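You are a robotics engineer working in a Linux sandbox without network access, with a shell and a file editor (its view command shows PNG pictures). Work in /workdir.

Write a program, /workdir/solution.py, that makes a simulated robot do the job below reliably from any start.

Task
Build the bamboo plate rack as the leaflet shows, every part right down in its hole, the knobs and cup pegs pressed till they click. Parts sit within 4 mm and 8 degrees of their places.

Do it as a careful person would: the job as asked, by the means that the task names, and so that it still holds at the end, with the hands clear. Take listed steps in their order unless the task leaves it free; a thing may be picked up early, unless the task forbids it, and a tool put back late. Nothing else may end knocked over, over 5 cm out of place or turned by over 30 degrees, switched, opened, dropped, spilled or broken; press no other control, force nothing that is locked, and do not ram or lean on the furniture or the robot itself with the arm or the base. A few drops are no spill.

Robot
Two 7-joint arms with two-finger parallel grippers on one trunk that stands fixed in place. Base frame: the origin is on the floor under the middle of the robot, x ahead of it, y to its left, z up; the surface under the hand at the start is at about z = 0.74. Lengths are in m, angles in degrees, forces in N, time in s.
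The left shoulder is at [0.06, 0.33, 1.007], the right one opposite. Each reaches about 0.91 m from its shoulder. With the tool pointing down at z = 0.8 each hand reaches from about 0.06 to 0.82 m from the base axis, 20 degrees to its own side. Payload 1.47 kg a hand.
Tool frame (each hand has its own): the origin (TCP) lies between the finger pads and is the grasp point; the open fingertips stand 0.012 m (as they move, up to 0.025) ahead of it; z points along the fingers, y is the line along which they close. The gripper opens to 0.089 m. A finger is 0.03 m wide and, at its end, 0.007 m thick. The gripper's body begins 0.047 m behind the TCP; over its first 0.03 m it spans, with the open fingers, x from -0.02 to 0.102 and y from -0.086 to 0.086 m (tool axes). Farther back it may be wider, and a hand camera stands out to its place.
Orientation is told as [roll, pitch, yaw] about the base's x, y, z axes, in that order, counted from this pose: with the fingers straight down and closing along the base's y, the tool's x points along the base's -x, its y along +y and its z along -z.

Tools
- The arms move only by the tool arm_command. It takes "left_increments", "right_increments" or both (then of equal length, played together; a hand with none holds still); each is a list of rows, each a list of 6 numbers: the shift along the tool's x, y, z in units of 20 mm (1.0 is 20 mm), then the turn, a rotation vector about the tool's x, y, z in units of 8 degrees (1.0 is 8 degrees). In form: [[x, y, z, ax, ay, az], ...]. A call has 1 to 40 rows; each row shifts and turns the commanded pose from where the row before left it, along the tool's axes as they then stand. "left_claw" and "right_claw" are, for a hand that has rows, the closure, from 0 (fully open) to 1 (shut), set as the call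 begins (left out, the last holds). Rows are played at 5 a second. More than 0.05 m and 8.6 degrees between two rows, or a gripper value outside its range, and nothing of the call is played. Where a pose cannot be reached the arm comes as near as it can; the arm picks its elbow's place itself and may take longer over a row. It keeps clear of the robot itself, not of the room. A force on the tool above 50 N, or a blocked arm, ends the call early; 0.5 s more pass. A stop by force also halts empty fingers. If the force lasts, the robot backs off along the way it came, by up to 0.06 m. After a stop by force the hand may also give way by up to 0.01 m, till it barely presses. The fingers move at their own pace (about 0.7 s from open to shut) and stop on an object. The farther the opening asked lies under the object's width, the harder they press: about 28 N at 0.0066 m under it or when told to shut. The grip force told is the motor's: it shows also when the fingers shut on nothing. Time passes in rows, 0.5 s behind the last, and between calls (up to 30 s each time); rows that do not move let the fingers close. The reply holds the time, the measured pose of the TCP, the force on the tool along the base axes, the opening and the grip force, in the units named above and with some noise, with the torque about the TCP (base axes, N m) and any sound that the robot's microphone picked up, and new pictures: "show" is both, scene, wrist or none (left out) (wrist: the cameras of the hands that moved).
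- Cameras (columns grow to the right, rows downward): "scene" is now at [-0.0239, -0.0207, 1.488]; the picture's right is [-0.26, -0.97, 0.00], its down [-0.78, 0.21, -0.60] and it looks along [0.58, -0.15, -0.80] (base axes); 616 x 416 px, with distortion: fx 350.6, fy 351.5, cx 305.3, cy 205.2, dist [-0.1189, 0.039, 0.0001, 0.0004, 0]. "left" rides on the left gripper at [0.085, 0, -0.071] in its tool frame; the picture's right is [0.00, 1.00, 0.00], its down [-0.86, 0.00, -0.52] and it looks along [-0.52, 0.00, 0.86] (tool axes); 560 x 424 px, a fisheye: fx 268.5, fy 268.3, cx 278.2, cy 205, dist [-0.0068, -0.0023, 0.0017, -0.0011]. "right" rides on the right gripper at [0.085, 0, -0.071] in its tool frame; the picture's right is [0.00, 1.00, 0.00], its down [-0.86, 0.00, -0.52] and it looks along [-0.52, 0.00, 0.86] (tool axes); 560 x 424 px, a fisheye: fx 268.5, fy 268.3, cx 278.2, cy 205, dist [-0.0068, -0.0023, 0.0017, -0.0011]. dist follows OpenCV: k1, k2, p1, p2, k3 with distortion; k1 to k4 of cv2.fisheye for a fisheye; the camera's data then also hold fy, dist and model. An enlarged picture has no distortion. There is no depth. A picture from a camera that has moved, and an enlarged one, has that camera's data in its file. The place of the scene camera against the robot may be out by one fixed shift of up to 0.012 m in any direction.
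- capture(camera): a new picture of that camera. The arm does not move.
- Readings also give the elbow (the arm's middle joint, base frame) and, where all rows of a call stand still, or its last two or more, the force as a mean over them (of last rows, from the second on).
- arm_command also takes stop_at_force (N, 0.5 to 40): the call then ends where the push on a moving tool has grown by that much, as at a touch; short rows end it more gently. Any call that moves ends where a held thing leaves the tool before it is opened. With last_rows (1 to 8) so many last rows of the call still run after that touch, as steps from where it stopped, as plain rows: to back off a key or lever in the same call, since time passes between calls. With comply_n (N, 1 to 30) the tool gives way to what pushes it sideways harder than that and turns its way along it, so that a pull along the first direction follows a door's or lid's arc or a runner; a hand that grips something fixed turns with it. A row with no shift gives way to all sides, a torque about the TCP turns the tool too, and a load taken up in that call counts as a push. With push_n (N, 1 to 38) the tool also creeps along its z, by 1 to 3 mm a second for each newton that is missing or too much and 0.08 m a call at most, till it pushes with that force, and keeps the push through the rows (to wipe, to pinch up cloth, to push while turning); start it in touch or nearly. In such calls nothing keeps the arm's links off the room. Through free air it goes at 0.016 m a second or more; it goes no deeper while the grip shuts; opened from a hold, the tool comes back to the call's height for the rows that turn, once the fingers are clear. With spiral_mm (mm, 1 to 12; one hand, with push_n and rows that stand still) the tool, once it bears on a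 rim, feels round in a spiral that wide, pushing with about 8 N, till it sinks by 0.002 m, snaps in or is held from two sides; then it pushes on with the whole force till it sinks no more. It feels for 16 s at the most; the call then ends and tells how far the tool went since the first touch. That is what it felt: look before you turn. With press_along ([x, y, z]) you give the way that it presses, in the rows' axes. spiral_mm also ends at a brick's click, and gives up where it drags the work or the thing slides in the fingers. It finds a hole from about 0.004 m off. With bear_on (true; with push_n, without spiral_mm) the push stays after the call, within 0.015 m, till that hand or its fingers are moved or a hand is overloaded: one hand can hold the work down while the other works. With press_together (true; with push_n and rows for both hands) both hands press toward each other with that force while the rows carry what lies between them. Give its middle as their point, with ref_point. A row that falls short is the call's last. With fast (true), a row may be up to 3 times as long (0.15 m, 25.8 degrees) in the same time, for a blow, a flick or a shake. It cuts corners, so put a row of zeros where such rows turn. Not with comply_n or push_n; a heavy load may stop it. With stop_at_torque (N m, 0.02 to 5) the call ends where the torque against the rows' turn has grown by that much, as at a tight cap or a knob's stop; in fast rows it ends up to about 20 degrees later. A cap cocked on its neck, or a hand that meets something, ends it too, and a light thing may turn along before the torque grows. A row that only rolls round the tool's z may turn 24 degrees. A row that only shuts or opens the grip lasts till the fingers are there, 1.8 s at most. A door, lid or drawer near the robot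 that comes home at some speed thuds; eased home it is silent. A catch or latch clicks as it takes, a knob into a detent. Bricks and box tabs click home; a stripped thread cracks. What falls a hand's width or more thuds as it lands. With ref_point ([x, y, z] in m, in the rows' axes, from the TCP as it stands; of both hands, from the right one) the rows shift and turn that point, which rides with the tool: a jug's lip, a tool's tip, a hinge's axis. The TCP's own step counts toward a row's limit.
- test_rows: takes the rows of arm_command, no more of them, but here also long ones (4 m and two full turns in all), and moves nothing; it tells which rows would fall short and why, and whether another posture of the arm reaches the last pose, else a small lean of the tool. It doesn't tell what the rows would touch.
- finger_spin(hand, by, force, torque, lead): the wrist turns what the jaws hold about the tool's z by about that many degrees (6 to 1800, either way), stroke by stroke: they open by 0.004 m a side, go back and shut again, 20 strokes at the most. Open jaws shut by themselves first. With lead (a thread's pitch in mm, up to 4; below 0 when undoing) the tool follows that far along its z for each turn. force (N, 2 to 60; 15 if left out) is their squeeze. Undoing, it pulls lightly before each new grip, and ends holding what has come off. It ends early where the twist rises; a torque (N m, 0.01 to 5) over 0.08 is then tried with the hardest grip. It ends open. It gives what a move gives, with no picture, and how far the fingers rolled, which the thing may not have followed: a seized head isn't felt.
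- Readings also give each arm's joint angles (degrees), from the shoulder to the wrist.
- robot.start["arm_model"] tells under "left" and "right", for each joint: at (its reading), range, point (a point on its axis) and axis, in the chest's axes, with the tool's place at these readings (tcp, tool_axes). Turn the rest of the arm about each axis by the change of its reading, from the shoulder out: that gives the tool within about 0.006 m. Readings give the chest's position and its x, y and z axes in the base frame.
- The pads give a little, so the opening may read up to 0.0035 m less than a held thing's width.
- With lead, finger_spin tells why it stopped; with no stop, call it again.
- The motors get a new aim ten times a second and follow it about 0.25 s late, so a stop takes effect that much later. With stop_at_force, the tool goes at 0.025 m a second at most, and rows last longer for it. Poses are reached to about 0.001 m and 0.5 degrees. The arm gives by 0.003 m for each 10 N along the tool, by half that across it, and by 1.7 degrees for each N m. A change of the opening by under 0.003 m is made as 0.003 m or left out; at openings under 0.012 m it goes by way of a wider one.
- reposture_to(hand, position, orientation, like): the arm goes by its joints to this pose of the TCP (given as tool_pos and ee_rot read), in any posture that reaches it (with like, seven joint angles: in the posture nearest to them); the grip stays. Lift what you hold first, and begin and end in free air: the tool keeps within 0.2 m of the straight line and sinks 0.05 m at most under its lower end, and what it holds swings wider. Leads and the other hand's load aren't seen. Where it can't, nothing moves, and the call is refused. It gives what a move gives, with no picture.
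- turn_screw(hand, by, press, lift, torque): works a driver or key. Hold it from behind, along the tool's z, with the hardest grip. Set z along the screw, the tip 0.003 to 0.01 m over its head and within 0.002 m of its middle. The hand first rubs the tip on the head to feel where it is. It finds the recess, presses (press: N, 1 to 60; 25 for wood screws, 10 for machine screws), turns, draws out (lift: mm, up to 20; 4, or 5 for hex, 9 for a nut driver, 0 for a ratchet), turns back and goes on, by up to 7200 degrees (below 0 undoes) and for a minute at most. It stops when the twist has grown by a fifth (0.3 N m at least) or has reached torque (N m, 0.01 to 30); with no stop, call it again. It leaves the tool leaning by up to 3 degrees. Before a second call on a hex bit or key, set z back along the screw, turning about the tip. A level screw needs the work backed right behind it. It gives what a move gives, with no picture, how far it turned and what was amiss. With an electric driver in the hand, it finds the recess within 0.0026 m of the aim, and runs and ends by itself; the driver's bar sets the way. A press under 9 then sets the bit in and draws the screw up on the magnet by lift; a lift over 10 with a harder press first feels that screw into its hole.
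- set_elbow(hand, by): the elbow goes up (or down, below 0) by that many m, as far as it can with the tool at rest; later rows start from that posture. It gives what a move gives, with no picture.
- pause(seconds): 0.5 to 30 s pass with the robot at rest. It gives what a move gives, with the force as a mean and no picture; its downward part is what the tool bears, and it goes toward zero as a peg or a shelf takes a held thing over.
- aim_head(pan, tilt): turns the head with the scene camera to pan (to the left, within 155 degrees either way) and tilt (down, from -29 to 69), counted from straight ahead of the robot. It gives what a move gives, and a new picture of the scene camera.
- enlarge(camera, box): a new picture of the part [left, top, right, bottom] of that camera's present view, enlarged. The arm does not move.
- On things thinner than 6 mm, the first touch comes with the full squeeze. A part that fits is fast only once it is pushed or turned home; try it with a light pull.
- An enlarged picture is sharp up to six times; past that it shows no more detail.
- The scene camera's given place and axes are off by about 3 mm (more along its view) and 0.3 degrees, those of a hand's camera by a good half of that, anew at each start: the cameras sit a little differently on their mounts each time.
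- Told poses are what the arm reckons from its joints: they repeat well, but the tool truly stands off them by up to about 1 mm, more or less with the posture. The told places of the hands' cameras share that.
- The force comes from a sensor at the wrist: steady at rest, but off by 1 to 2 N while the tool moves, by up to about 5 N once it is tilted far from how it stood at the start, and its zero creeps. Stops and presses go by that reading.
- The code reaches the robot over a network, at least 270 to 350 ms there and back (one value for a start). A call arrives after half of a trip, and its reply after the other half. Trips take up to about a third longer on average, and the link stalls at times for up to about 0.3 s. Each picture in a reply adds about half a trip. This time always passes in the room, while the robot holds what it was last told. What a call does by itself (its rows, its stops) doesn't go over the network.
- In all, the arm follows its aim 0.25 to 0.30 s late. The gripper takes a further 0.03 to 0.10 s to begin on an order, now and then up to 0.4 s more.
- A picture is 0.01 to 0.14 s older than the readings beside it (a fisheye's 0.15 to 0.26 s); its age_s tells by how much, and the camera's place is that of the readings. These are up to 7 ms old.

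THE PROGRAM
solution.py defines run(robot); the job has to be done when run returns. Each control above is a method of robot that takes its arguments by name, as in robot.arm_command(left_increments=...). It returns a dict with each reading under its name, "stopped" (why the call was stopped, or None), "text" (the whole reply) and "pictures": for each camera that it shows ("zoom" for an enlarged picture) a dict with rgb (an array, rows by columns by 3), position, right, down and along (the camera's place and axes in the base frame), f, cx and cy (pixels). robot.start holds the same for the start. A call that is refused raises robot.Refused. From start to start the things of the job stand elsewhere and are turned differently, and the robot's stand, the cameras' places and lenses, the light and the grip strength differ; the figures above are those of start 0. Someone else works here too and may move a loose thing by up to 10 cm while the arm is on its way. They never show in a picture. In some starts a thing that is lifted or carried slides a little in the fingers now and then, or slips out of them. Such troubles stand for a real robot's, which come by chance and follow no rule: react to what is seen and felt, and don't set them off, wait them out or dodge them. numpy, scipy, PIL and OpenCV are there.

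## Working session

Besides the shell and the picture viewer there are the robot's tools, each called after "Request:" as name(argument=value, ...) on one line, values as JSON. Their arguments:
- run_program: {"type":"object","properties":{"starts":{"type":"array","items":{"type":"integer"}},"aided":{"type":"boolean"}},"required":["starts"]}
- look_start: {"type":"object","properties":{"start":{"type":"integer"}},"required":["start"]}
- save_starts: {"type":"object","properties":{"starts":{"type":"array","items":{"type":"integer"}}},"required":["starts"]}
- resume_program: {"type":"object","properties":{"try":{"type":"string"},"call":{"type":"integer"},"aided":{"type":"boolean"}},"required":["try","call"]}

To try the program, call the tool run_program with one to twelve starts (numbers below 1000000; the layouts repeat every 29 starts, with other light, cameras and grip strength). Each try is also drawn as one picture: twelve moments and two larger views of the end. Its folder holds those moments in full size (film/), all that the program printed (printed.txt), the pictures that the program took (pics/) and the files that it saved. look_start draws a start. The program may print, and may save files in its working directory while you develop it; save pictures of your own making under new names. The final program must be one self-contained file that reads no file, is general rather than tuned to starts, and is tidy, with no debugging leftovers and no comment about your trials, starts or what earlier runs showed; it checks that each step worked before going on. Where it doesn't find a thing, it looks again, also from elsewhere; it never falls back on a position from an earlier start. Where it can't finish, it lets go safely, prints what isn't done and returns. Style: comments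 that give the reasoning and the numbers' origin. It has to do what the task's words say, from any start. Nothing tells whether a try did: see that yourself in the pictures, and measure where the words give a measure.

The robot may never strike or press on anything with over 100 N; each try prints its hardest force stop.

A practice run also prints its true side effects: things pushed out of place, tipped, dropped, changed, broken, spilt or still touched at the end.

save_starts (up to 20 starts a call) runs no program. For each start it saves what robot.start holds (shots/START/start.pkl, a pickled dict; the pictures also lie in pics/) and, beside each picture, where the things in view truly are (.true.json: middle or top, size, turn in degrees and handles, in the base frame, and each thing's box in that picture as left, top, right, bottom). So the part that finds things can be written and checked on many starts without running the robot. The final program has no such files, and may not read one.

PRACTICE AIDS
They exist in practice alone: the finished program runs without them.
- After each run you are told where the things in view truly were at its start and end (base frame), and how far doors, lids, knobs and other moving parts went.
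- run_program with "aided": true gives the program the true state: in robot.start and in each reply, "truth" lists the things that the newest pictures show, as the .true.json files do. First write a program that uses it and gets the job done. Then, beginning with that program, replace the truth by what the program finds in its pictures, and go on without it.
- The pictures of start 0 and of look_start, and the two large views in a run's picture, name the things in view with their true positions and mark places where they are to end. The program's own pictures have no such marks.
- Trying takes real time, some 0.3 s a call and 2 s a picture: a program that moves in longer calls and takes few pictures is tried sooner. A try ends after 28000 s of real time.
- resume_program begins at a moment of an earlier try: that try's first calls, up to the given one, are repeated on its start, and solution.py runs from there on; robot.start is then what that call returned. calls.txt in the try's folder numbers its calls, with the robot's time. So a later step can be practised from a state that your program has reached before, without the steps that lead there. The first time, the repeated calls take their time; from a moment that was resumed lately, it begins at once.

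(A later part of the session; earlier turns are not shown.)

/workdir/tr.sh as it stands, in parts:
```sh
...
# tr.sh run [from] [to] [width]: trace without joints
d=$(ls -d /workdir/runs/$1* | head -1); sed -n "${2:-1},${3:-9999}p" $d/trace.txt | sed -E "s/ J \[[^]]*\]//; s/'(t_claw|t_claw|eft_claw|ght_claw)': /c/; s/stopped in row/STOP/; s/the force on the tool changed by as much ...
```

Request:
run_program(starts=[1,2,3,4,5,6,7,8,9,10,11,12], aided=true)

```text
start 1: the program ran to its end; ended at 269 s after 130 calls; force stops 0; side effects: pr knob0 is still touched; picture: runs/014_start1/film.png
truly, at the start (base frame, m): plate rack frame middle [0.474, -0.018, 0.758], turned -87.0 degrees; plate hoop middle [0.405, 0.231, 0.791], turned 12.0 degrees; plate hoop middle [0.445, 0.239, 0.791], turned 12.0 degrees; plate hoop middle [0.484, 0.247, 0.791], turned 12.0 degrees; plate hoop middle [0.523, 0.256, 0.791], turned 12.0 degrees; plate hoop middle [0.562, 0.264, 0.791], turned 12.0 degrees; plate hoop middle [0.601, 0.272, 0.791], turned 12.0 degrees; plate hoop middle [0.64, 0.28, 0.791], turned 12.0 degrees; cup rail middle [0.286, 0.009, 0.748], turned -89.0 degrees; rack post middle [0.559, -0.246, 0.813], turned -84.0 degrees; rack post middle [0.565, -0.306, 0.813], turned -84.0 degrees; spoon pot middle [0.358, -0.419, 0.782], turned 60.0 degrees; post knob middle [0.305, -0.219, 0.751], turned 109.0 degrees; post knob middle [0.3, -0.315, 0.751], turned -170.0 degrees; cup peg middle [0.499, -0.253, 0.787], turned -84.0 degrees; cup peg middle [0.505, -0.312, 0.787], turned -84.0 degrees
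truly, at the end (base frame, m): plate rack frame middle [0.474, -0.018, 0.758], turned -87.0 degrees; plate hoop middle [0.405, 0.231, 0.791], turned 12.0 degrees; plate hoop middle [0.445, 0.239, 0.791], turned 12.0 degrees; plate hoop middle [0.484, 0.247, 0.791], turned 12.0 degrees; plate hoop middle [0.523, 0.256, 0.791], turned 12.0 degrees; plate hoop middle [0.562, 0.264, 0.791], turned 12.0 degrees; plate hoop middle [0.601, 0.272, 0.791], turned 12.0 degrees; plate hoop middle [0.64, 0.28, 0.791], turned 12.0 degrees; cup rail middle [0.546, -0.014, 0.876], turned -87.0 degrees; rack post middle [0.553, -0.164, 0.825], turned -68.0 degrees; rack post middle [0.538, 0.135, 0.825], turned -54.0 degrees; spoon pot middle [0.358, -0.419, 0.782], turned 60.0 degrees; post knob middle [0.571, -0.162, 0.93], turned -114.0 degrees; post knob middle [0.3, -0.315, 0.751], turned -170.0 degrees; cup peg middle [0.499, -0.253, 0.787], turned -84.0 degrees; cup peg middle [0.505, -0.312, 0.787], turned -84.0 degrees
post: 0.1 mm over its seat
post: -0.0 mm over its seat
cup rail: 0.1 mm over its seat
knob: 0.8 mm over its seat
  pressed 17, -1.2 mm over its seat False
  pressed 24, -0.8 mm over its seat False
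knob: 5.1 mm over its seat
  pressed 17, 0.5 mm over its seat False
  pressed 24, 0.3 mm over its seat False
the right hand fell short of its goal (None)
nd.hover - gap()), step=4 * MM)
    ~~~~~~~~~^^^^^^^^^^^^^^^^^^^^^^^^^^^^^^^^^^^^^^^^^^^^^^^^^^^^^^^^^^^^^^^^^
  File "solution.py", line 732, in move
    self.arrive(goals[-1])
    ~~~~~~~~~~~^^^^^^^^^^^
  File "solution.py", line 1296, in logged_move
    move(self, *g, **k)
    ~~~~^^^^^^^^^^^^^^^
  File "solution.py", line 726, in arrive
    raise Trouble(f"the {self.side} hand fell short of its goal ({self.reply['stopped']})")
<run_path>.Trouble: the right hand fell short of its goal (None)

start 2: the program ran to its end; ended at 275 s after 130 calls; force stops 0; side effects: pr knob1 is still touched; picture: runs/014_start2/film.png
truly, at the start (base frame, m): plate rack frame middle [0.546, -0.121, 0.758], turned -90.0 degrees; plate hoop middle [0.352, 0.189, 0.791], turned -5.0 degrees; plate hoop middle [0.392, 0.186, 0.791], turned -5.0 degrees; plate hoop middle [0.432, 0.182, 0.791], turned -5.0 degrees; plate hoop middle [0.472, 0.179, 0.791], turned -5.0 degrees; plate hoop middle [0.512, 0.175, 0.791], turned -5.0 degrees; plate hoop middle [0.552, 0.172, 0.791], turned -5.0 degrees; plate hoop middle [0.592, 0.168, 0.791], turned -5.0 degrees; cup rail middle [0.378, -0.116, 0.748], turned 73.0 degrees; rack post middle [0.604, -0.375, 0.813], turned -96.0 degrees; rack post middle [0.598, -0.435, 0.813], turned -96.0 degrees; spoon pot middle [0.462, -0.523, 0.782], turned -54.0 degrees; post knob middle [0.33, -0.33, 0.751], turned 85.0 degrees; post knob middle [0.399, -0.435, 0.751], turned 102.0 degrees; cup peg middle [0.544, -0.369, 0.787], turned -96.0 degrees; cup peg middle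 [0.538, -0.429, 0.787], turned -96.0 degrees
truly, at the end (base frame, m): plate rack frame middle [0.546, -0.121, 0.758], turned -90.0 degrees; plate hoop middle [0.352, 0.189, 0.791], turned -5.0 degrees; plate hoop middle [0.392, 0.186, 0.791], turned -5.0 degrees; plate hoop middle [0.432, 0.182, 0.791], turned -5.0 degrees; plate hoop middle [0.472, 0.179, 0.791], turned -5.0 degrees; plate hoop middle [0.512, 0.175, 0.791], turned -5.0 degrees; plate hoop middle [0.552, 0.172, 0.791], turned -5.0 degrees; plate hoop middle [0.592, 0.168, 0.791], turned -5.0 degrees; cup rail middle [0.618, -0.121, 0.876], turned 90.0 degrees; rack post middle [0.617, 0.029, 0.825], turned -40.0 degrees; rack post middle [0.619, -0.271, 0.825], turned -146.0 degrees; post knob middle [0.33, -0.33, 0.751], turned 85.0 degrees; post knob middle [0.636, 0.044, 0.929], turned 139.0 degrees; cup peg middle [0.544, -0.369, 0.787], turned -96.0 degrees; cup peg middle [0.484, -0.363, 0.787], turned -96.0 degrees; cup peg middle [0.478, -0.423, 0.787], turned -96.0 degrees
post: -0.0 mm over its seat
post: -0.4 mm over its seat
cup rail: 0.1 mm over its seat
knob: 1.5 mm over its seat
  pressed 17, -0.6 mm over its seat False
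  pressed 24, -0.2 mm over its seat False
knob: 5.8 mm over its seat
  pressed 17, 1.8 mm over its seat False
  pressed 24, 2.4 mm over its seat False
the right hand fell short of its goal (None)
nd.hover - gap()), step=4 * MM)
    ~~~~~~~~~^^^^^^^^^^^^^^^^^^^^^^^^^^^^^^^^^^^^^^^^^^^^^^^^^^^^^^^^^^^^^^^^^
  File "solution.py", line 732, in move
    self.arrive(goals[-1])
    ~~~~~~~~~~~^^^^^^^^^^^
  File "solution.py", line 1296, in logged_move
    move(self, *g, **k)
    ~~~~^^^^^^^^^^^^^^^
  File "solution.py", line 726, in arrive
    raise Trouble(f"the {self.side} hand fell short of its goal ({self.reply['stopped']})")
<run_path>.Trouble: the right hand fell short of its goal (None)

start 3: the program ran to its end; ended at 106 s after 52 calls; force stops 0; side effects: pr post1 is still touched; picture: runs/014_start3/film.png
truly, at the start (base frame, m): plate rack frame middle [0.55, -0.032, 0.758], turned -94.0 degrees; plate hoop middle [0.547, 0.294, 0.791], turned -8.0 degrees; plate hoop middle [0.586, 0.289, 0.791], turned -8.0 degrees; plate hoop middle [0.626, 0.283, 0.791], turned -8.0 degrees; plate hoop middle [0.666, 0.278, 0.791], turned -8.0 degrees; plate hoop middle [0.705, 0.272, 0.791], turned -8.0 degrees; plate hoop middle [0.745, 0.267, 0.791], turned -8.0 degrees; plate hoop middle [0.784, 0.261, 0.791], turned -8.0 degrees; cup rail middle [0.401, 0.01, 0.748], turned -94.0 degrees; rack post middle [0.65, -0.307, 0.813], turned -98.0 degrees; rack post middle [0.642, -0.367, 0.813], turned -98.0 degrees; spoon pot middle [0.438, -0.375, 0.782], turned -98.0 degrees; post knob middle [0.435, -0.243, 0.751], turned -22.0 degrees; post knob middle [0.408, -0.311, 0.751], turned -146.0 degrees; cup peg middle [0.591, -0.299,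 0.787], turned -98.0 degrees; cup peg middle [0.583, -0.359, 0.787], turned -98.0 degrees
truly, at the end (base frame, m): plate rack frame middle [0.55, -0.032, 0.758], turned -94.0 degrees; plate hoop middle [0.547, 0.294, 0.791], turned -8.0 degrees; plate hoop middle [0.586, 0.289, 0.791], turned -8.0 degrees; plate hoop middle [0.626, 0.283, 0.791], turned -8.0 degrees; plate hoop middle [0.666, 0.278, 0.791], turned -8.0 degrees; plate hoop middle [0.705, 0.272, 0.791], turned -8.0 degrees; plate hoop middle [0.745, 0.267, 0.791], turned -8.0 degrees; plate hoop middle [0.784, 0.261, 0.791], turned -8.0 degrees; cup rail middle [0.401, 0.01, 0.748], turned -94.0 degrees; rack post middle [0.65, -0.307, 0.813], turned -98.0 degrees; rack post middle [0.651, -0.129, 0.986], turned 82.0 degrees; spoon pot middle [0.438, -0.375, 0.782], turned -98.0 degrees; post knob middle [0.435, -0.243, 0.751], turned -22.0 degrees; post knob middle [0.408, -0.311, 0.751], turned -146.0 degrees; cup peg middle [0.591, -0.299, 0.787], turned -98.0 degrees; cup peg middle [0.583, -0.359, 0.787], turned -98.0 degrees
the right arm can't swing to its goal (it found no way there; nothing moved)
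im_at_seat(hand, parent, seat, turn)
    ~~~~~~~~~~~~~~~~^^^^^^^^^^^^^^^^^^^^^^^^^^
  File "solution.py", line 1105, in aim_at_seat
    self.travel(hand, goal)
    ~~~~~~~~~~~^^^^^^^^^^^^
  File "solution.py", line 992, in travel
    hand.swing(*stop)
    ~~~~~~~~~~^^^^^^^
  File "solution.py", line 741, in swing
    raise Trouble(f"the {self.side} arm can't swing to its goal ({refusal})") from None
<run_path>.Trouble: the right arm can't swing to its goal (it found no way there; nothing moved)

start 4: the program ran to its end; ended at 758 s after 387 calls; force stops 0; side effects: none; picture: runs/014_start4/film.png
truly, at the start (base frame, m): plate rack frame middle [0.526, -0.104, 0.758], turned -83.0 degrees; plate hoop middle [0.383, 0.195, 0.791], turned -6.0 degrees; plate hoop middle [0.423, 0.191, 0.791], turned -6.0 degrees; plate hoop middle [0.463, 0.186, 0.791], turned -6.0 degrees; plate hoop middle [0.503, 0.182, 0.791], turned -6.0 degrees; plate hoop middle [0.542, 0.178, 0.791], turned -6.0 degrees; plate hoop middle [0.582, 0.174, 0.791], turned -6.0 degrees; plate hoop middle [0.622, 0.17, 0.791], turned -6.0 degrees; cup rail middle [0.365, -0.13, 0.748], turned -90.0 degrees; rack post middle [0.624, -0.397, 0.813], turned -104.0 degrees; rack post middle [0.609, -0.455, 0.813], turned -104.0 degrees; spoon pot middle [0.361, -0.393, 0.782], turned 90.0 degrees; post knob middle [0.428, -0.322, 0.751], turned 179.0 degrees; post knob middle [0.422, -0.482, 0.751], turned 68.0 degrees; cup peg middle [0.566, -0.382, 0.787], turned -104.0 degrees; cup peg middle [0.551, -0.44, 0.787], turned -104.0 degrees
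truly, at the end (base frame, m): plate rack frame middle [0.526, -0.104, 0.758], turned -83.0 degrees; plate hoop middle [0.504, -0.177, 0.807], turned -83.0 degrees; plate hoop middle [0.5, -0.141, 0.807], turned -83.0 degrees; plate hoop middle [0.496, -0.108, 0.807], turned -83.0 degrees; plate hoop middle [0.492, -0.07, 0.807], turned -83.0 degrees; plate hoop middle [0.488, -0.034, 0.807], turned -83.0 degrees; plate hoop middle [0.479, 0.035, 0.807], turned 97.0 degrees; plate hoop middle [0.483, 0.002, 0.807], turned 97.0 degrees; cup rail middle [0.598, -0.095, 0.876], turned -83.0 degrees; rack post middle [0.615, -0.245, 0.825], turned -84.0 degrees; rack post middle [0.58, 0.053, 0.825], turned -68.0 degrees; spoon pot middle [0.51, -0.235, 0.802], turned -83.0 degrees; post knob middle [0.615, -0.245, 0.895], turned -39.0 degrees; post knob middle [0.58, 0.053, 0.895], turned -130.0 degrees; cup peg middle [0.602, -0.126, 0.911], turned -98.0 degrees; cup peg middle [0.609, -0.188, 0.911], turned -99.0 degrees
post: -0.2 mm over its seat
post: -0.3 mm over its seat
cup rail: 0.0 mm over its seat
knob: 0.8 mm over its seat
  pressed 17, -1.7 mm over its seat True
knob: 0.8 mm over its seat
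  pressed 17, -1.4 mm over its seat True
cup peg: 4.2 mm over its seat
  pressed 17, 0.1 mm over its seat True
cup peg: 4.5 mm over its seat
  pressed 17, -0.0 mm over its seat True
cup peg: 4.7 mm over its seat
  pressed 17, 0.3 mm over its seat True
cup peg: 5.4 mm over its seat
  pressed 17, 0.7 mm over its seat True
hoop: 0.2 mm over its seat
  check: 0.82 -3.5
hoop: -0.2 mm over its seat
  check: 0.76 -4.3
hoop: -0.8 mm over its seat
  check: 0.30 -8.4
hoop: -0.4 mm over its seat
  check: 0.77 -3.8
hoop: -0.2 mm over its seat
hoop: 0.4 mm over its seat
hoop: -0.2 mm over its seat
  check: 0.20 -8.4
pot: 1.4 mm over its seat
all done 758.1

start 5: the program ran to its end; ended at 364 s after 170 calls; force stops 0; side effects: pr knob0 is still touched; picture: runs/014_start5/film.png
truly, at the start (base frame, m): plate rack frame middle [0.543, -0.031, 0.758], turned -85.0 degrees; plate hoop middle [0.46, 0.298, 0.791], turned -5.0 degrees; plate hoop middle [0.499, 0.295, 0.791], turned -5.0 degrees; plate hoop middle [0.539, 0.292, 0.791], turned -5.0 degrees; plate hoop middle [0.579, 0.288, 0.791], turned -5.0 degrees; plate hoop middle [0.619, 0.285, 0.791], turned -5.0 degrees; plate hoop middle [0.659, 0.281, 0.791], turned -5.0 degrees; plate hoop middle [0.699, 0.278, 0.791], turned -5.0 degrees; cup rail middle [0.387, -0.011, 0.748], turned -92.0 degrees; rack post middle [0.6, -0.255, 0.813], turned -90.0 degrees; rack post middle [0.6, -0.315, 0.813], turned -90.0 degrees; spoon pot middle [0.43, -0.424, 0.782], turned 35.0 degrees; post knob middle [0.378, -0.238, 0.751], turned 43.0 degrees; post knob middle [0.329, -0.294, 0.751], turned -38.0 degrees; cup peg middle [0.54, -0.255, 0.787], turned -90.0 degrees; cup peg middle [0.54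, -0.315, 0.787], turned -90.0 degrees
truly, at the end (base frame, m): plate rack frame middle [0.544, -0.031, 0.758], turned -85.0 degrees; plate hoop middle [0.46, 0.298, 0.791], turned -5.0 degrees; plate hoop middle [0.499, 0.295, 0.791], turned -5.0 degrees; plate hoop middle [0.539, 0.292, 0.791], turned -5.0 degrees; plate hoop middle [0.579, 0.288, 0.791], turned -5.0 degrees; plate hoop middle [0.619, 0.285, 0.791], turned -5.0 degrees; plate hoop middle [0.659, 0.281, 0.791], turned -5.0 degrees; plate hoop middle [0.699, 0.278, 0.791], turned -5.0 degrees; cup rail middle [0.615, -0.024, 0.876], turned -85.0 degrees; rack post middle [0.629, -0.173, 0.825], turned -77.0 degrees; rack post middle [0.601, 0.125, 0.826], turned -68.0 degrees; spoon pot middle [0.43, -0.424, 0.782], turned 35.0 degrees; post knob middle [0.639, -0.171, 0.922], turned 35.0 degrees; post knob middle [0.601, 0.125, 0.895], turned -130.0 degrees; cup peg middle [0.54, -0.255, 0.787], turned -90.0 degrees; cup peg middle [0.54, -0.315, 0.787], turned -90.0 degrees
post: 0.8 mm over its seat
post: -0.2 mm over its seat
cup rail: -0.3 mm over its seat
the knob isn't where it was
found again 0.80, moved by [48. 42.]
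knob: 0.1 mm over its seat
  pressed 17, -2.2 mm over its seat True
knob: 0.5 mm over its seat
  pressed 17, -1.4 mm over its seat False
  pressed 24, -0.8 mm over its seat False
knob: 7.4 mm over its seat
  spiral: 7.3 mm over its seat
knob: 0.9 mm over its seat
  pressed 17, 0.9 mm over its seat False
  pressed 24, 1.0 mm over its seat False
knob: 8.3 mm over its seat
  spiral: 7.9 mm over its seat
the knob doesn't go in
Traceback (most recent call last):
  File "solution.py", line 1301, in run
    DEV(job, R, state, marks)
    ~~~^^^^^^^^^^^^^^^^^^^^^^
  File "solution.py", line 1320, in DEV
    job.step(*step)
    ~~~~~~~~^^^^^^^
  File "solution.py", line 1204, in step
    self.put(hand, parent, seat, seat_turn)
    ~~~~~~~~^^^^^^^^^^^^^^^^^^^^^^^^^^^^^^^
  File "solution.py", line 1147, in put
    raise Trouble(f"the {kind.name} doesn't go in")
<run_path>.Trouble: the knob doesn't go in

start 6: the program ran to its end; ended at 764 s after 387 calls; force stops 0; side effects: none; picture: runs/014_start6/film.png
truly, at the start (base frame, m): plate rack frame middle [0.541, -0.033, 0.758], turned -96.0 degrees; plate hoop middle [0.447, 0.271, 0.791], turned 0.0 degrees; plate hoop middle [0.487, 0.271, 0.791], turned 0.0 degrees; plate hoop middle [0.527, 0.271, 0.791], turned 0.0 degrees; plate hoop middle [0.567, 0.271, 0.791], turned 0.0 degrees; plate hoop middle [0.607, 0.271, 0.791], turned 0.0 degrees; plate hoop middle [0.647, 0.272, 0.791], turned 0.0 degrees; plate hoop middle [0.687, 0.272, 0.791], turned 0.0 degrees; cup rail middle [0.344, -0.035, 0.748], turned -91.0 degrees; rack post middle [0.605, -0.259, 0.813], turned -86.0 degrees; rack post middle [0.61, -0.319, 0.813], turned -86.0 degrees; spoon pot middle [0.537, -0.427, 0.782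], turned -68.0 degrees; post knob middle [0.404, -0.199, 0.751], turned 178.0 degrees; post knob middle [0.375, -0.348, 0.751], turned -8.0 degrees; cup peg middle [0.545, -0.263, 0.787], turned -86.0 degrees; cup peg middle [0.55, -0.323, 0.787], turned -86.0 degrees
truly, at the end (base frame, m): plate rack frame middle [0.541, -0.033, 0.758], turned -96.0 degrees; plate hoop middle [0.504, -0.099, 0.807], turned 84.0 degrees; plate hoop middle [0.507, -0.064, 0.807], turned -96.0 degrees; plate hoop middle [0.511, -0.028, 0.807], turned -96.0 degrees; plate hoop middle [0.515, 0.006, 0.807], turned -96.0 degrees; plate hoop middle [0.519, 0.044, 0.807], turned 84.0 degrees; plate hoop middle [0.523, 0.079, 0.807], turned -96.0 degrees; plate hoop middle [0.527, 0.115, 0.807], turned -96.0 degrees; cup rail middle [0.613, -0.041, 0.876], turned -96.0 degrees; rack post middle [0.629, 0.108, 0.825], turned -40.0 degrees; rack post middle [0.596, -0.19, 0.825], turned -142.0 degrees; spoon pot middle [0.498, -0.158, 0.802], turned -29.0 degrees; post knob middle [0.596, -0.19, 0.895], turned 112.0 degrees; post knob middle [0.629, 0.108, 0.895], turned -92.0 degrees; cup peg middle [0.603, -0.133, 0.911], turned -98.0 degrees; cup peg middle [0.61, -0.072, 0.911], turned 22.0 degrees
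post: -0.0 mm over its seat
post: 0.1 mm over its seat
cup rail: -0.1 mm over its seat
knob: 1.1 mm over its seat
  pressed 17, -1.5 mm over its seat True
knob: 1.5 mm over its seat
  pressed 17, -0.9 mm over its seat True
cup peg: 4.5 mm over its seat
  pressed 17, -0.1 mm over its seat True
cup peg: 4.8 mm over its seat
  pressed 17, 0.5 mm over its seat True
cup peg: 4.6 mm over its seat
  pressed 17, 0.4 mm over its seat True
cup peg: 4.9 mm over its seat
  pressed 17, 0.5 mm over its seat True
hoop: -0.1 mm over its seat
hoop: -1.2 mm over its seat
  check: 0.81 -2.0
hoop: -0.6 mm over its seat
  check: 0.75 -3.6
hoop: -1.2 mm over its seat
  check: 0.30 -10.9
hoop: 0.2 mm over its seat
  check: 0.90 -2.4
hoop: 0.3 mm over its seat
hoop: -0.4 mm over its seat
pot: 0.4 mm over its seat
all done 764.0

start 7: the program ran to its end; ended at 303 s after 141 calls; force stops 0; side effects: pr knob0 is still touched; picture: runs/014_start7/film.png
truly, at the start (base frame, m): plate rack frame middle [0.594, 0.024, 0.758], turned -93.0 degrees; plate hoop middle [0.389, 0.328, 0.791], turned -2.0 degrees; plate hoop middle [0.429, 0.327, 0.791], turned -2.0 degrees; plate hoop middle [0.469, 0.326, 0.791], turned -2.0 degrees; plate hoop middle [0.509, 0.325, 0.791], turned -2.0 degrees; plate hoop middle [0.549, 0.324, 0.791], turned -2.0 degrees; plate hoop middle [0.589, 0.323, 0.791], turned -2.0 degrees; plate hoop middle [0.629, 0.322, 0.791], turned -2.0 degrees; cup rail middle [0.44, 0.041, 0.748], turned -94.0 degrees; rack post middle [0.662, -0.231, 0.813], turned -99.0 degrees; rack post middle [0.652, -0.29, 0.813], turned -99.0 degrees; spoon pot middle [0.439, -0.423, 0.782], turned 95.0 degrees; post knob middle [0.435, -0.194, 0.751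], turned 77.0 degrees; post knob middle [0.425, -0.355, 0.751], turned -36.0 degrees; cup peg middle [0.603, -0.221, 0.787], turned -99.0 degrees; cup peg middle [0.593, -0.28, 0.787], turned -99.0 degrees
truly, at the end (base frame, m): plate rack frame middle [0.594, 0.024, 0.758], turned -93.0 degrees; plate hoop middle [0.389, 0.328, 0.791], turned -2.0 degrees; plate hoop middle [0.429, 0.327, 0.791], turned -2.0 degrees; plate hoop middle [0.469, 0.326, 0.791], turned -2.0 degrees; plate hoop middle [0.509, 0.325, 0.791], turned -2.0 degrees; plate hoop middle [0.549, 0.324, 0.791], turned -2.0 degrees; plate hoop middle [0.589, 0.323, 0.791], turned -2.0 degrees; plate hoop middle [0.629, 0.322, 0.791], turned -2.0 degrees; cup rail middle [0.665, 0.02, 0.876], turned -93.0 degrees; rack post middle [0.657, -0.13, 0.826], turned -87.0 degrees; rack post middle [0.674, 0.169, 0.826], turned -78.0 degrees; spoon pot middle [0.439, -0.423, 0.782], turned 95.0 degrees; post knob middle [0.672, -0.127, 0.929], turned 83.0 degrees; post knob middle [0.425, -0.355, 0.751], turned -36.0 degrees; cup peg middle [0.603, -0.221, 0.787], turned -99.0 degrees; cup peg middle [0.593, -0.28, 0.787], turned -99.0 degrees
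post: -0.4 mm over its seat
post: 0.2 mm over its seat
cup rail: 0.5 mm over its seat
knob: 0.6 mm over its seat
  pressed 17, -2.2 mm over its seat False
  pressed 24, -1.7 mm over its seat False
knob: 6.9 mm over its seat
  spiral: 5.0 mm over its seat
  pressed 17, 0.1 mm over its seat False
  pressed 24, 0.7 mm over its seat False
the knob has slid in the fingers
knob: 3.5 mm over its seat
  pressed 17, 2.7 mm over its seat False
  pressed 24, 2.2 mm over its seat False
the right hand fell short of its goal (None)
nd.hover - gap()), step=4 * MM)
    ~~~~~~~~~^^^^^^^^^^^^^^^^^^^^^^^^^^^^^^^^^^^^^^^^^^^^^^^^^^^^^^^^^^^^^^^^^
  File "solution.py", line 732, in move
    self.arrive(goals[-1])
    ~~~~~~~~~~~^^^^^^^^^^^
  File "solution.py", line 1296, in logged_move
    move(self, *g, **k)
    ~~~~^^^^^^^^^^^^^^^
  File "solution.py", line 726, in arrive
    raise Trouble(f"the {self.side} hand fell short of its goal ({self.reply['stopped']})")
<run_path>.Trouble: the right hand fell short of its goal (None)

start 8: the program ran to its end; ended at 332 s after 151 calls; force stops 0; side effects: pr knob1 is still touched; picture: runs/014_start8/film.png
truly, at the start (base frame, m): plate rack frame middle [0.502, -0.004, 0.758], turned -86.0 degrees; plate hoop middle [0.478, 0.251, 0.791], turned -1.0 degrees; plate hoop middle [0.518, 0.25, 0.791], turned -1.0 degrees; plate hoop middle [0.558, 0.249, 0.791], turned -1.0 degrees; plate hoop middle [0.598, 0.248, 0.791], turned -1.0 degrees; plate hoop middle [0.638, 0.247, 0.791], turned -1.0 degrees; plate hoop middle [0.678, 0.246, 0.791], turned -1.0 degrees; plate hoop middle [0.718, 0.245, 0.791], turned -1.0 degrees; cup rail middle [0.361, -0.043, 0.748], turned -88.0 degrees; rack post middle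 [0.573, -0.289, 0.813], turned -85.0 degrees; rack post middle [0.578, -0.349, 0.813], turned -85.0 degrees; spoon pot middle [0.49, -0.477, 0.782], turned 9.0 degrees; post knob middle [0.356, -0.291, 0.751], turned 178.0 degrees; post knob middle [0.382, -0.377, 0.751], turned -70.0 degrees; cup peg middle [0.513, -0.295, 0.787], turned -85.0 degrees; cup peg middle [0.518, -0.354, 0.787], turned -85.0 degrees
truly, at the end (base frame, m): plate rack frame middle [0.502, -0.004, 0.758], turned -86.0 degrees; plate hoop middle [0.478, 0.251, 0.791], turned -1.0 degrees; plate hoop middle [0.518, 0.25, 0.791], turned -1.0 degrees; plate hoop middle [0.558, 0.249, 0.791], turned -1.0 degrees; plate hoop middle [0.598, 0.248, 0.791], turned -1.0 degrees; plate hoop middle [0.638, 0.247, 0.791], turned -1.0 degrees; plate hoop middle [0.678, 0.246, 0.791], turned -1.0 degrees; plate hoop middle [0.718, 0.245, 0.791], turned -1.0 degrees; cup rail middle [0.574, 0.001, 0.876], turned -86.0 degrees; rack post middle [0.563, 0.151, 0.825], turned 38.0 degrees; rack post middle [0.584, -0.149, 0.825], turned 2.0 degrees; post knob middle [0.356, -0.291, 0.751], turned 178.0 degrees; post knob middle [0.582, 0.159, 0.927], turned -83.0 degrees; cup peg middle [0.453, -0.3, 0.787], turned -85.0 degrees; hoop block middle [0.598, 0.248, 0.75], turned -91.0 degrees; leaflet middle [0.711, -0.15, 0.888], turned -89.0 degrees
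post: -0.0 mm over its seat
post: 0.1 mm over its seat
cup rail: -0.0 mm over its seat
knob: 1.4 mm over its seat
  pressed 17, -0.3 mm over its seat False
  pressed 24, 0.3 mm over its seat False
knob: 6.8 mm over its seat
  spiral: 6.0 mm over its seat
  pressed 17, 1.1 mm over its seat False
  pressed 24, 1.1 mm over its seat False
the knob has slid in the fingers
knob: 12.0 mm over its seat
  spiral: 4.0 mm over its seat
  pressed 17, 3.7 mm over its seat False
  pressed 24, 4.1 mm over its seat False
knob: 4.7 mm over its seat
  pressed 17, 4.0 mm over its seat False
  pressed 24, 4.2 mm over its seat False
the right hand fell short of its goal (None)
nd.hover - gap()), step=4 * MM)
    ~~~~~~~~~^^^^^^^^^^^^^^^^^^^^^^^^^^^^^^^^^^^^^^^^^^^^^^^^^^^^^^^^^^^^^^^^^
  File "solution.py", line 732, in move
    self.arrive(goals[-1])
    ~~~~~~~~~~~^^^^^^^^^^^
  File "solution.py", line 1296, in logged_move
    move(self, *g, **k)
    ~~~~^^^^^^^^^^^^^^^
  File "solution.py", line 726, in arrive
    raise Trouble(f"the {self.side} hand fell short of its goal ({self.reply['stopped']})")
<run_path>.Trouble: the right hand fell short of its goal (None)

start 9: the program ran to its end; ended at 346 s after 150 calls; force stops 0; side effects: pr knob1 is still touched; picture: runs/014_start9/film.png
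truly, at the start (base frame, m): plate rack frame middle [0.449, -0.003, 0.758], turned -86.0 degrees; plate hoop middle [0.34, 0.284, 0.791], turned 5.0 degrees; plate hoop middle [0.38, 0.287, 0.791], turned 5.0 degrees; plate hoop middle [0.419, 0.291, 0.791], turned 5.0 degrees; plate hoop middle [0.459, 0.294, 0.791], turned 5.0 degrees; plate hoop middle [0.499, 0.298, 0.791], turned 5.0 degrees; plate hoop middle [0.539, 0.301, 0.791], turned 5.0 degrees; plate hoop middle [0.579, 0.304, 0.791], turned 5.0 degrees; cup rail middle [0.275, -0.012, 0.748], turned -105.0 degrees; rack post middle [0.471, -0.242, 0.813], turned -94.0 degrees; rack post middle [0.467, -0.302, 0.813], turned -94.0 degrees; spoon pot middle [0.346, -0.481, 0.782], turned 153.0 degrees; post knob middle [0.283, -0.237, 0.751], turned -5.0 degrees; post knob middle [0.372, -0.382, 0.751], turned -161.0 degrees; cup peg middle [0.411, -0.238, 0.787], turned -94.0 degrees; cup peg middle [0.407, -0.298, 0.787], turned -94.0 degrees
truly, at the end (base frame, m): plate rack frame middle [0.449, -0.003, 0.758], turned -86.0 degrees; plate hoop middle [0.34, 0.284, 0.791], turned 5.0 degrees; plate hoop middle [0.38, 0.287, 0.791], turned 5.0 degrees; plate hoop middle [0.419, 0.291, 0.791], turned 5.0 degrees; plate hoop middle [0.459, 0.294, 0.791], turned 5.0 degrees; plate hoop middle [0.499, 0.298, 0.791], turned 5.0 degrees; plate hoop middle [0.539, 0.301, 0.791], turned 5.0 degrees; plate hoop middle [0.579, 0.304, 0.791], turned 5.0 degrees; cup rail middle [0.52, 0.002, 0.876], turned -86.0 degrees; rack post middle [0.531, -0.148, 0.825], turned -143.0 degrees; rack post middle [0.511, 0.151, 0.825], turned -57.0 degrees; spoon pot middle [0.346, -0.481, 0.782], turned 153.0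 degrees; post knob middle [0.283, -0.237, 0.751], turned -5.0 degrees; post knob middle [0.527, -0.149, 0.925], turned 150.0 degrees; cup peg middle [0.411, -0.238, 0.787], turned -94.0 degrees; cup peg middle [0.407, -0.298, 0.787], turned -94.0 degrees
post: -0.1 mm over its seat
post: 0.2 mm over its seat
cup rail: -0.3 mm over its seat
knob: 0.9 mm over its seat
  pressed 17, -0.9 mm over its seat False
  pressed 24, -0.6 mm over its seat False
knob: 7.0 mm over its seat
  spiral: 4.4 mm over its seat
  pressed 17, 0.5 mm over its seat False
  pressed 24, 1.1 mm over its seat False
the knob has slid in the fingers
knob: 11.3 mm over its seat
  spiral: 11.0 mm over its seat
knob: 11.3 mm over its seat
  spiral: 10.8 mm over its seat
the knob doesn't go in
Traceback (most recent call last):
  File "solution.py", line 1301, in run
    DEV(job, R, state, marks)
    ~~~^^^^^^^^^^^^^^^^^^^^^^
  File "solution.py", line 1320, in DEV
    job.step(*step)
    ~~~~~~~~^^^^^^^
  File "solution.py", line 1204, in step
    self.put(hand, parent, seat, seat_turn)
    ~~~~~~~~^^^^^^^^^^^^^^^^^^^^^^^^^^^^^^^
  File "solution.py", line 1147, in put
    raise Trouble(f"the {kind.name} doesn't go in")
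<run_path>.Trouble: the knob doesn't go in

start 10: the program ran to its end; ended at 332 s after 147 calls; force stops 0; side effects: pr knob1 is still touched; picture: runs/014_start10/film.png
truly, at the start (base frame, m): plate rack frame middle [0.575, 0.015, 0.758], turned -87.0 degrees; plate hoop middle [0.482, 0.302, 0.791], turned 9.0 degrees; plate hoop middle [0.522, 0.308, 0.791], turned 9.0 degrees; plate hoop middle [0.562, 0.314, 0.791], turned 9.0 degrees; plate hoop middle [0.601, 0.32, 0.791], turned 9.0 degrees; plate hoop middle [0.641, 0.326, 0.791], turned 9.0 degrees; plate hoop middle [0.68, 0.332, 0.791], turned 9.0 degrees; plate hoop middle [0.72, 0.339, 0.791], turned 9.0 degrees; cup rail middle [0.406, 0.034, 0.748], turned -84.0 degrees; rack post middle [0.65, -0.205, 0.813], turned -90.0 degrees; rack post middle [0.65, -0.265, 0.813], turned -90.0 degrees; spoon pot middle [0.433, -0.354, 0.782], turned -40.0 degrees; post knob middle [0.398, -0.191, 0.751], turned 70.0 degrees; post knob middle [0.433, -0.257, 0.751], turned 14.0 degrees; cup peg middle [0.59, -0.205, 0.787], turned -90.0 degrees; cup peg middle [0.59, -0.265, 0.787], turned -90.0 degrees
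truly, at the end (base frame, m): plate rack frame middle [0.575, 0.015, 0.758], turned -87.0 degrees; plate hoop middle [0.482, 0.302, 0.791], turned 9.0 degrees; plate hoop middle [0.522, 0.308, 0.791], turned 9.0 degrees; plate hoop middle [0.562, 0.314, 0.791], turned 9.0 degrees; plate hoop middle [0.601, 0.32, 0.791], turned 9.0 degrees; plate hoop middle [0.641, 0.326, 0.791], turned 9.0 degrees; plate hoop middle [0.68, 0.332, 0.791], turned 9.0 degrees; plate hoop middle [0.72, 0.339, 0.791], turned 9.0 degrees; cup rail middle [0.647, 0.019, 0.876], turned -87.0 degrees; rack post middle [0.655, -0.131, 0.825], turned -80.0 degrees; rack post middle [0.639, 0.168, 0.825], turned -68.0 degrees; spoon pot middle [0.433, -0.354, 0.782], turned -40.0 degrees; post knob middle [0.398, -0.191, 0.751], turned 70.0 degrees; post knob middle [0.658, -0.128, 0.924], turned -58.0 degrees; cup peg middle [0.59, -0.205, 0.787], turned -90.0 degrees; cup peg middle [0.59, -0.265, 0.787], turned -90.0 degrees
post: 0.0 mm over its seat
post: 0.1 mm over its seat
cup rail: -0.1 mm over its seat
knob: 0.9 mm over its seat
  pressed 17, -1.0 mm over its seat False
  pressed 24, -0.4 mm over its seat False
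knob: 7.3 mm over its seat
  spiral: 7.5 mm over its seat
knob: 3.2 mm over its seat
  pressed 17, 1.4 mm over its seat False
  pressed 24, 1.7 mm over its seat False
knob: 10.4 mm over its seat
  spiral: 10.3 mm over its seat
the knob doesn't go in
Traceback (most recent call last):
  File "solution.py", line 1301, in run
    DEV(job, R, state, marks)
    ~~~^^^^^^^^^^^^^^^^^^^^^^
  File "solution.py", line 1320, in DEV
    job.step(*step)
    ~~~~~~~~^^^^^^^
  File "solution.py", line 1204, in step
    self.put(hand, parent, seat, seat_turn)
    ~~~~~~~~^^^^^^^^^^^^^^^^^^^^^^^^^^^^^^^
  File "solution.py", line 1147, in put
    raise Trouble(f"the {kind.name} doesn't go in")
<run_path>.Trouble: the knob doesn't go in

start 11: the program ran to its end; ended at 335 s after 148 calls; force stops 0; side effects: pr knob1 is still touched; picture: runs/014_start11/film.png
truly, at the start (base frame, m): plate rack frame middle [0.537, -0.017, 0.758], turned -93.0 degrees; plate hoop middle [0.394, 0.259, 0.791], turned 8.0 degrees; plate hoop middle [0.433, 0.265, 0.791], turned 8.0 degrees; plate hoop middle [0.473, 0.271, 0.791], turned 8.0 degrees; plate hoop middle [0.512, 0.277, 0.791], turned 8.0 degrees; plate hoop middle [0.552, 0.282, 0.791], turned 8.0 degrees; plate hoop middle [0.592, 0.288, 0.791], turned 8.0 degrees; plate hoop middle [0.631, 0.294, 0.791], turned 8.0 degrees; cup rail middle [0.361, 0.022, 0.748], turned -73.0 degrees; rack post middle [0.557, -0.266, 0.813], turned -72.0 degrees; rack post middle [0.576, -0.323, 0.813], turned -72.0 degrees; spoon pot middle [0.344, -0.311, 0.782], turned 107.0 degrees; post knob middle [0.334, -0.203, 0.751], turned -49.0 degrees; post knob middle [0.415, -0.43, 0.751], turned 71.0 degrees; cup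 peg middle [0.5, -0.284, 0.787], turned -72.0 degrees; cup peg middle [0.518, -0.342, 0.787], turned -72.0 degrees
truly, at the end (base frame, m): plate rack frame middle [0.537, -0.017, 0.758], turned -93.0 degrees; plate hoop middle [0.394, 0.259, 0.791], turned 8.0 degrees; plate hoop middle [0.433, 0.265, 0.791], turned 8.0 degrees; plate hoop middle [0.473, 0.271, 0.791], turned 8.0 degrees; plate hoop middle [0.512, 0.277, 0.791], turned 8.0 degrees; plate hoop middle [0.552, 0.282, 0.791], turned 8.0 degrees; plate hoop middle [0.592, 0.288, 0.791], turned 8.0 degrees; plate hoop middle [0.631, 0.294, 0.791], turned 8.0 degrees; cup rail middle [0.609, -0.021, 0.876], turned -94.0 degrees; rack post middle [0.619, 0.128, 0.825], turned -35.0 degrees; rack post middle [0.6, -0.171, 0.825], turned -124.0 degrees; spoon pot middle [0.344, -0.311, 0.782], turned 107.0 degrees; post knob middle [0.334, -0.203, 0.751], turned -49.0 degrees; post knob middle [0.61, -0.169, 0.921], turned 27.0 degrees; cup peg middle [0.5, -0.284, 0.787], turned -72.0 degrees; cup peg middle [0.518, -0.342, 0.787], turned -72.0 degrees
post: 0.1 mm over its seat
post: -0.3 mm over its seat
cup rail: -0.0 mm over its seat
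knob: 1.6 mm over its seat
  pressed 17, 0.2 mm over its seat False
  pressed 24, 0.5 mm over its seat False
knob: 8.7 mm over its seat
  spiral: 8.5 mm over its seat
knob: 1.7 mm over its seat
  pressed 17, 1.7 mm over its seat False
  pressed 24, 2.0 mm over its seat False
knob: 9.3 mm over its seat
  spiral: 9.0 mm over its seat
the knob doesn't go in
Traceback (most recent call last):
  File "solution.py", line 1301, in run
    DEV(job, R, state, marks)
    ~~~^^^^^^^^^^^^^^^^^^^^^^
  File "solution.py", line 1320, in DEV
    job.step(*step)
    ~~~~~~~~^^^^^^^
  File "solution.py", line 1204, in step
    self.put(hand, parent, seat, seat_turn)
    ~~~~~~~~^^^^^^^^^^^^^^^^^^^^^^^^^^^^^^^
  File "solution.py", line 1147, in put
    raise Trouble(f"the {kind.name} doesn't go in")
<run_path>.Trouble: the knob doesn't go in

start 12: the program ran to its end; ended at 357 s after 163 calls; force stops 0; side effects: pr knob1 is still touched; picture: runs/014_start12/film.png
truly, at the start (base frame, m): plate rack frame middle [0.502, -0.093, 0.758], turned -86.0 degrees; plate hoop middle [0.364, 0.17, 0.791], turned -3.0 degrees; plate hoop middle [0.404, 0.169, 0.791], turned -3.0 degrees; plate hoop middle [0.444, 0.167, 0.791], turned -3.0 degrees; plate hoop middle [0.484, 0.165, 0.791], turned -3.0 degrees; plate hoop middle [0.524, 0.163, 0.791], turned -3.0 degrees; plate hoop middle [0.564, 0.162, 0.791], turned -3.0 degrees; plate hoop middle [0.604, 0.16, 0.791], turned -3.0 degrees; cup rail middle [0.295, -0.159, 0.748], turned -85.0 degrees; rack post middle [0.545, -0.382, 0.813], turned -76.0 degrees; rack post middle [0.56, -0.44, 0.813], turned -76.0 degrees; spoon pot middle [0.699, -0.462, 0.782], turned -77.0 degrees; post knob middle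 [0.416, -0.312, 0.751], turned 31.0 degrees; post knob middle [0.361, -0.457, 0.751], turned -31.0 degrees; cup peg middle [0.487, -0.397, 0.787], turned -76.0 degrees; cup peg middle [0.502, -0.455, 0.787], turned -76.0 degrees
truly, at the end (base frame, m): plate rack frame middle [0.502, -0.093, 0.758], turned -86.0 degrees; plate hoop middle [0.364, 0.17, 0.791], turned -3.0 degrees; plate hoop middle [0.404, 0.169, 0.791], turned -3.0 degrees; plate hoop middle [0.444, 0.167, 0.791], turned -3.0 degrees; plate hoop middle [0.484, 0.165, 0.791], turned -3.0 degrees; plate hoop middle [0.524, 0.163, 0.791], turned -3.0 degrees; plate hoop middle [0.564, 0.162, 0.791], turned -3.0 degrees; plate hoop middle [0.604, 0.16, 0.791], turned -3.0 degrees; cup rail middle [0.573, -0.087, 0.876], turned -86.0 degrees; rack post middle [0.585, -0.237, 0.825], turned -132.0 degrees; rack post middle [0.563, 0.062, 0.825], turned -31.0 degrees; spoon pot middle [0.699, -0.462, 0.782], turned -77.0 degrees; post knob middle [0.563, 0.062, 0.895], turned -14.0 degrees; post knob middle [0.591, -0.241, 0.923], turned 5.0 degrees; cup peg middle [0.487, -0.397, 0.787], turned -75.0 degrees; cup peg middle [0.502, -0.455, 0.787], turned -75.0 degrees
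post: 0.4 mm over its seat
post: 0.6 mm over its seat
cup rail: -0.1 mm over its seat
knob: 1.0 mm over its seat
  pressed 17, -1.0 mm over its seat True
knob: 8.2 mm over its seat
knob: 8.0 mm over its seat
  spiral: 8.1 mm over its seat
knob: 7.9 mm over its seat
  spiral: 7.9 mm over its seat
knob: 8.0 mm over its seat
  spiral: 7.8 mm over its seat
the knob doesn't go in
Traceback (most recent call last):
  File "solution.py", line 1301, in run
    DEV(job, R, state, marks)
    ~~~^^^^^^^^^^^^^^^^^^^^^^
  File "solution.py", line 1320, in DEV
    job.step(*step)
    ~~~~~~~~^^^^^^^
  File "solution.py", line 1204, in step
    self.put(hand, parent, seat, seat_turn)
    ~~~~~~~~^^^^^^^^^^^^^^^^^^^^^^^^^^^^^^^
  File "solution.py", line 1147, in put
    raise Trouble(f"the {kind.name} doesn't go in")
<run_path>.Trouble: the knob doesn't go in
```

```bash
cd /workdir; for r in 014_start1 014_start7 014_start4; do d=runs/$r; n=$(grep -n "==== step 3" $d/trace.txt | cut -d: -f1); sed -n "$n,+34p" $d/trace.txt | sed -E "s/ J \[[^]]*\]//; s/'(t_claw|eft_claw|ght_claw)': /c/; s/stopped in row/STOP/; s/the force on the tool changed by as much as was asked; the command[^.]*\././; s/\{|\}|'//g; s/, /,/g" | cut -c1-260 | sed -n '14,33p'; echo; done
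```

```text
109 t=223.2 r n=3 [0.5531,-0.1634,0.9654] [-0.1,-8.0,-12.4] F [0.0,0.2,0.0] w 0.0239 27.9 c1.0 
110 enlarge camera: right,box: [182,109,382,309] 
111 t=225.3 r n=4 [0.5532,-0.1634,0.9455] [-0.1,-8.0,-12.4] F [0.2,0.3,0.5] w 0.0239 27.8 c1.0 
112 enlarge camera: right,box: [189,123,375,309] 
    fit_112_23_fit_in_hand knob [0.01 0.22 0.12 | -0.02 0.02 0.01] sp [0.20 0.05 0.22 | 0.25 0.29 0.30] sup 0.92 sw -0.26 n=213 0.1s
    fit_112_24_fit_in_hand knob [-0.90 0.24 1.09 | -0.03 0.20 0.01] sp [0.85 0.06 0.93 | 0.33 0.93 0.30] sup 0.95 sw -0.11 n=228 0.1s
    fit_112_25_aim_at_seat hole [-0.26 -0.17 -0.01 | -0.00 0.00 0.03] sp [0.21 0.07 0.29 | 0.10 0.10 0.16] sup 0.82 sw -0.09 n=42 0.0s
113 t=227.8 r n=4 [0.5525,-0.1633,0.9287] [-0.1,-8.0,-11.9] F [0.0,0.4,0.0] w 0.0239 28.3 c1.0 
114 t=231.2 r n=16 [0.5534,-0.1633,0.9136] [0.2,-8.4,-11.9] F [0.0,0.5,0.6] w 0.0239 27.8 at_force: 9,c1.0 STOP 13 (right hand): 
115 t=235.5 r n=36 [0.5562,-0.1628,0.9116] [0.5,-8.8,-12.0] F [0.4,-0.2,2.6] w 0.0237 27.2 at_force: 17,c1.0 STOP 17 (right hand): 
116 t=240.3 r n=36 [0.562,-0.1612,0.912] [0.6,-9.6,-12.0] F [-0.3,-0.4,3.1] w 0.0237 28.4 at_force: 24,c1.0 STOP 20 (right hand): 
117 t=243.0 r n=9 [0.5615,-0.1616,0.9452] [0.7,-9.6,-12.0] F [0.0,0.3,0.1] w 0.0237 27.7 c1.0 
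      miss [-7.86 4.06 1.73 | -0.74 -1.58 -0.11]
118 t=244.7 r n=4 [0.5602,-0.1616,0.9645] [0.6,-9.6,-12.0] F [0.1,0.4,-0.1] w 0.0237 28.0 c1.0 
      miss [-6.50 3.79 2.25 | -0.64 -1.58 -0.11]
119 enlarge camera: right,box: [168,95,382,309] 
120 t=246.9 r n=4 [0.5611,-0.1616,0.9446] [0.6,-9.6,-12.0] F [0.0,0.1,0.0] w 0.0237 27.1 c1.0 
      miss [-7.39 3.98 2.27 | -0.64 -1.58 -0.11]
121 enlarge camera: right,box: [173,107,375,309] 
    fit_121_26_fit_in_hand knob [-1.30 -0.01 -1.19 | 0.02 -0.08 0.00] sp [0.20 0.05 0.22 | 0.27 0.29 0.30] sup 0.95 sw -0.10 n=195 0.1s

108 t=213.6 r n=0 [0.5139,-0.1525,0.8669] [0.1,0.2,-17.0] F [0.0,-0.2,-0.4] w 0.0239 27.2  
109 t=215.6 r n=0 [0.658,-0.1305,0.9633] [-0.1,0.1,-18.2] F [-0.1,-0.1,-0.5] w 0.0239 27.8  
110 t=217.0 r n=3 [0.6577,-0.1304,0.9634] [-0.1,0.1,-18.2] F [0.0,-0.3,-0.3] w 0.0239 27.7 c1.0 
111 enlarge camera: right,box: [187,120,377,310] 
112 t=219.1 r n=4 [0.6572,-0.1301,0.9434] [-0.1,0.1,-18.2] F [0.2,-0.3,-0.4] w 0.0239 27.8 c1.0 
113 enlarge camera: right,box: [190,130,372,312] 
    fit_113_23_fit_in_hand knob [-0.21 0.12 -0.10 | 0.05 -0.06 0.00] sp [0.21 0.04 0.21 | 0.23 0.29 0.30] sup 0.93 sw -0.22 n=241 0.1s
    fit_113_24_fit_in_hand knob [-1.04 0.13 0.83 | 0.05 -0.53 0.00] sp [0.88 0.04 0.91 | 0.31 0.99 0.30] sup 0.94 sw -0.07 n=239 0.1s
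    fit_113_25_aim_at_seat hole [0.13 1.80 -0.04 | 0.00 0.00 -0.08] sp [0.24 0.07 0.35 | 0.10 0.10 0.17] sup 0.86 sw -0.01 n=37 0.0s
114 t=221.4 r n=4 [0.6574,-0.1291,0.9265] [-0.1,0.1,-18.2] F [0.2,-0.2,-0.2] w 0.0239 28.0 c1.0 
115 t=225.0 r n=16 [0.6585,-0.1285,0.911] [0.1,-0.3,-18.2] F [0.0,-0.1,0.9] w 0.0239 28.3 at_force: 9,c1.0 STOP 14 (right hand): 
116 t=229.7 r n=36 [0.6606,-0.1286,0.9082] [0.4,-0.5,-18.8] F [0.0,-0.5,1.4] w 0.0239 28.5 at_force: 17,c1.0 STOP 20 (right hand): 
117 t=234.9 r n=36 [0.6645,-0.1275,0.9087] [0.5,-1.1,-18.9] F [-0.2,-0.7,2.3] w 0.0239 28.2 at_force: 24,c1.0 STOP 22 (right hand): 
118 t=237.6 r n=9 [0.6638,-0.1276,0.9425] [0.5,-1.2,-18.8] F [0.2,-0.2,-0.8] w 0.0239 27.6 c1.0 
      miss [-5.63 3.24 0.85 | -0.45 -1.27 0.31]
119 t=239.2 r n=4 [0.6634,-0.1274,0.9628] [0.5,-1.2,-18.8] F [0.3,-0.5,-0.6] w 0.0239 27.6 c1.0 
      miss [-5.19 3.30 0.55 | -0.45 -1.27 0.31]
120 enlarge camera: right,box: [175,111,375,311] 
121 t=241.3 r n=4 [0.6637,-0.1279,0.9426] [0.5,-1.2,-18.8] F [0.0,-0.5,-0.5] w 0.0239 27.2 c1.0 
      miss [-5.63 2.92 0.75 | -0.45 -1.27 0.31]

104 t=217.8 r n=0 [0.5798,0.0522,0.9636] [-0.1,0.0,66.9] F [-0.1,-0.1,-0.3] w 0.0235 28.0  
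105 t=219.2 r n=3 [0.5798,0.052,0.9638] [-0.1,0.0,66.9] F [-0.2,0.2,-0.1] w 0.0235 27.7 c1.0 
106 enlarge camera: right,box: [176,120,370,314] 
107 t=221.4 r n=4 [0.5799,0.0519,0.9438] [0.0,0.0,66.9] F [-0.3,0.0,-0.1] w 0.0235 28.5 c1.0 
108 enlarge camera: right,box: [180,129,366,315] 
    fit_108_23_fit_in_hand knob [0.22 -0.38 0.33 | -0.31 -0.06 0.00] sp [0.21 0.04 0.21 | 0.26 0.29 0.30] sup 1.00 sw -0.24 n=245 0.1s
    fit_108_24_fit_in_hand knob [-0.52 -0.47 1.34 | -0.81 -1.83 -0.00] sp [0.89 0.05 0.90 | 0.34 0.87 0.30] sup 1.00 sw -0.05 n=239 0.1s
    fit_108_25_aim_at_seat hole [-0.65 -0.76 -0.08 | 0.00 0.00 0.07] sp [0.13 0.12 0.32 | 0.10 0.10 0.17] sup 0.85 sw 0.01 n=45 0.0s
109 t=223.8 r n=4 [0.5792,0.0519,0.9271] [-0.5,0.0,66.9] F [0.1,-0.1,-0.2] w 0.0235 27.7 c1.0 
110 t=227.4 r n=16 [0.5802,0.0527,0.9117] [-0.7,-0.3,66.9] F [-0.8,0.3,0.6] w 0.0235 27.8 at_force: 9,c1.0 STOP 14 (right hand): 
111 t=232.0 r n=36 [0.5801,0.0533,0.9092] [-0.5,-0.4,67.0] F [-0.2,0.8,0.6] w 0.0232 27.8 at_force: 17,c1.0 heard: snap STOP 19 (right hand): 
112 t=233.6 r n=3 [0.5791,0.0513,0.9087] [-0.6,0.1,66.9] F [0.0,-0.1,0.0] w 0.0345 0.1 c0.62 
113 t=235.7 r n=6 [0.579,0.0516,0.9446] [-0.6,0.1,66.9] F [0.0,0.1,-0.1] w 0.0345 0.0 c0.62 
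114 enlarge camera: right,box: [231,180,321,270] 
    fit_114_26_put knob [-0.30 0.29 0.53 | 0.15 1.98 -0.00] sp [0.20 0.41 0.67 | 0.78 0.53 0.30] sup 0.70 sw -0.18 n=209 0.1s
==== step 4 knob call 114
115 t=239.5 r n=1 [0.5792,0.0516,0.9596] [-0.6,0.1,66.9] F [-0.2,0.3,0.2] w 0.0345 0.1 c0.62 
116 t=245.5 r n=0 [0.424,-0.3242,0.9605] [0.1,0.0,-75.1] F [-0.1,0.0,-0.2] w 0.0345 0.1  
117 t=247.9 r n=8 [0.4238,-0.324,0.8003] [0.1,0.0,-75.1] F [0.0,0.1,0.3] w 0.0425 0.1 c0.53 
118 enlarge camera: right,box: [224,172,326,274] 
```

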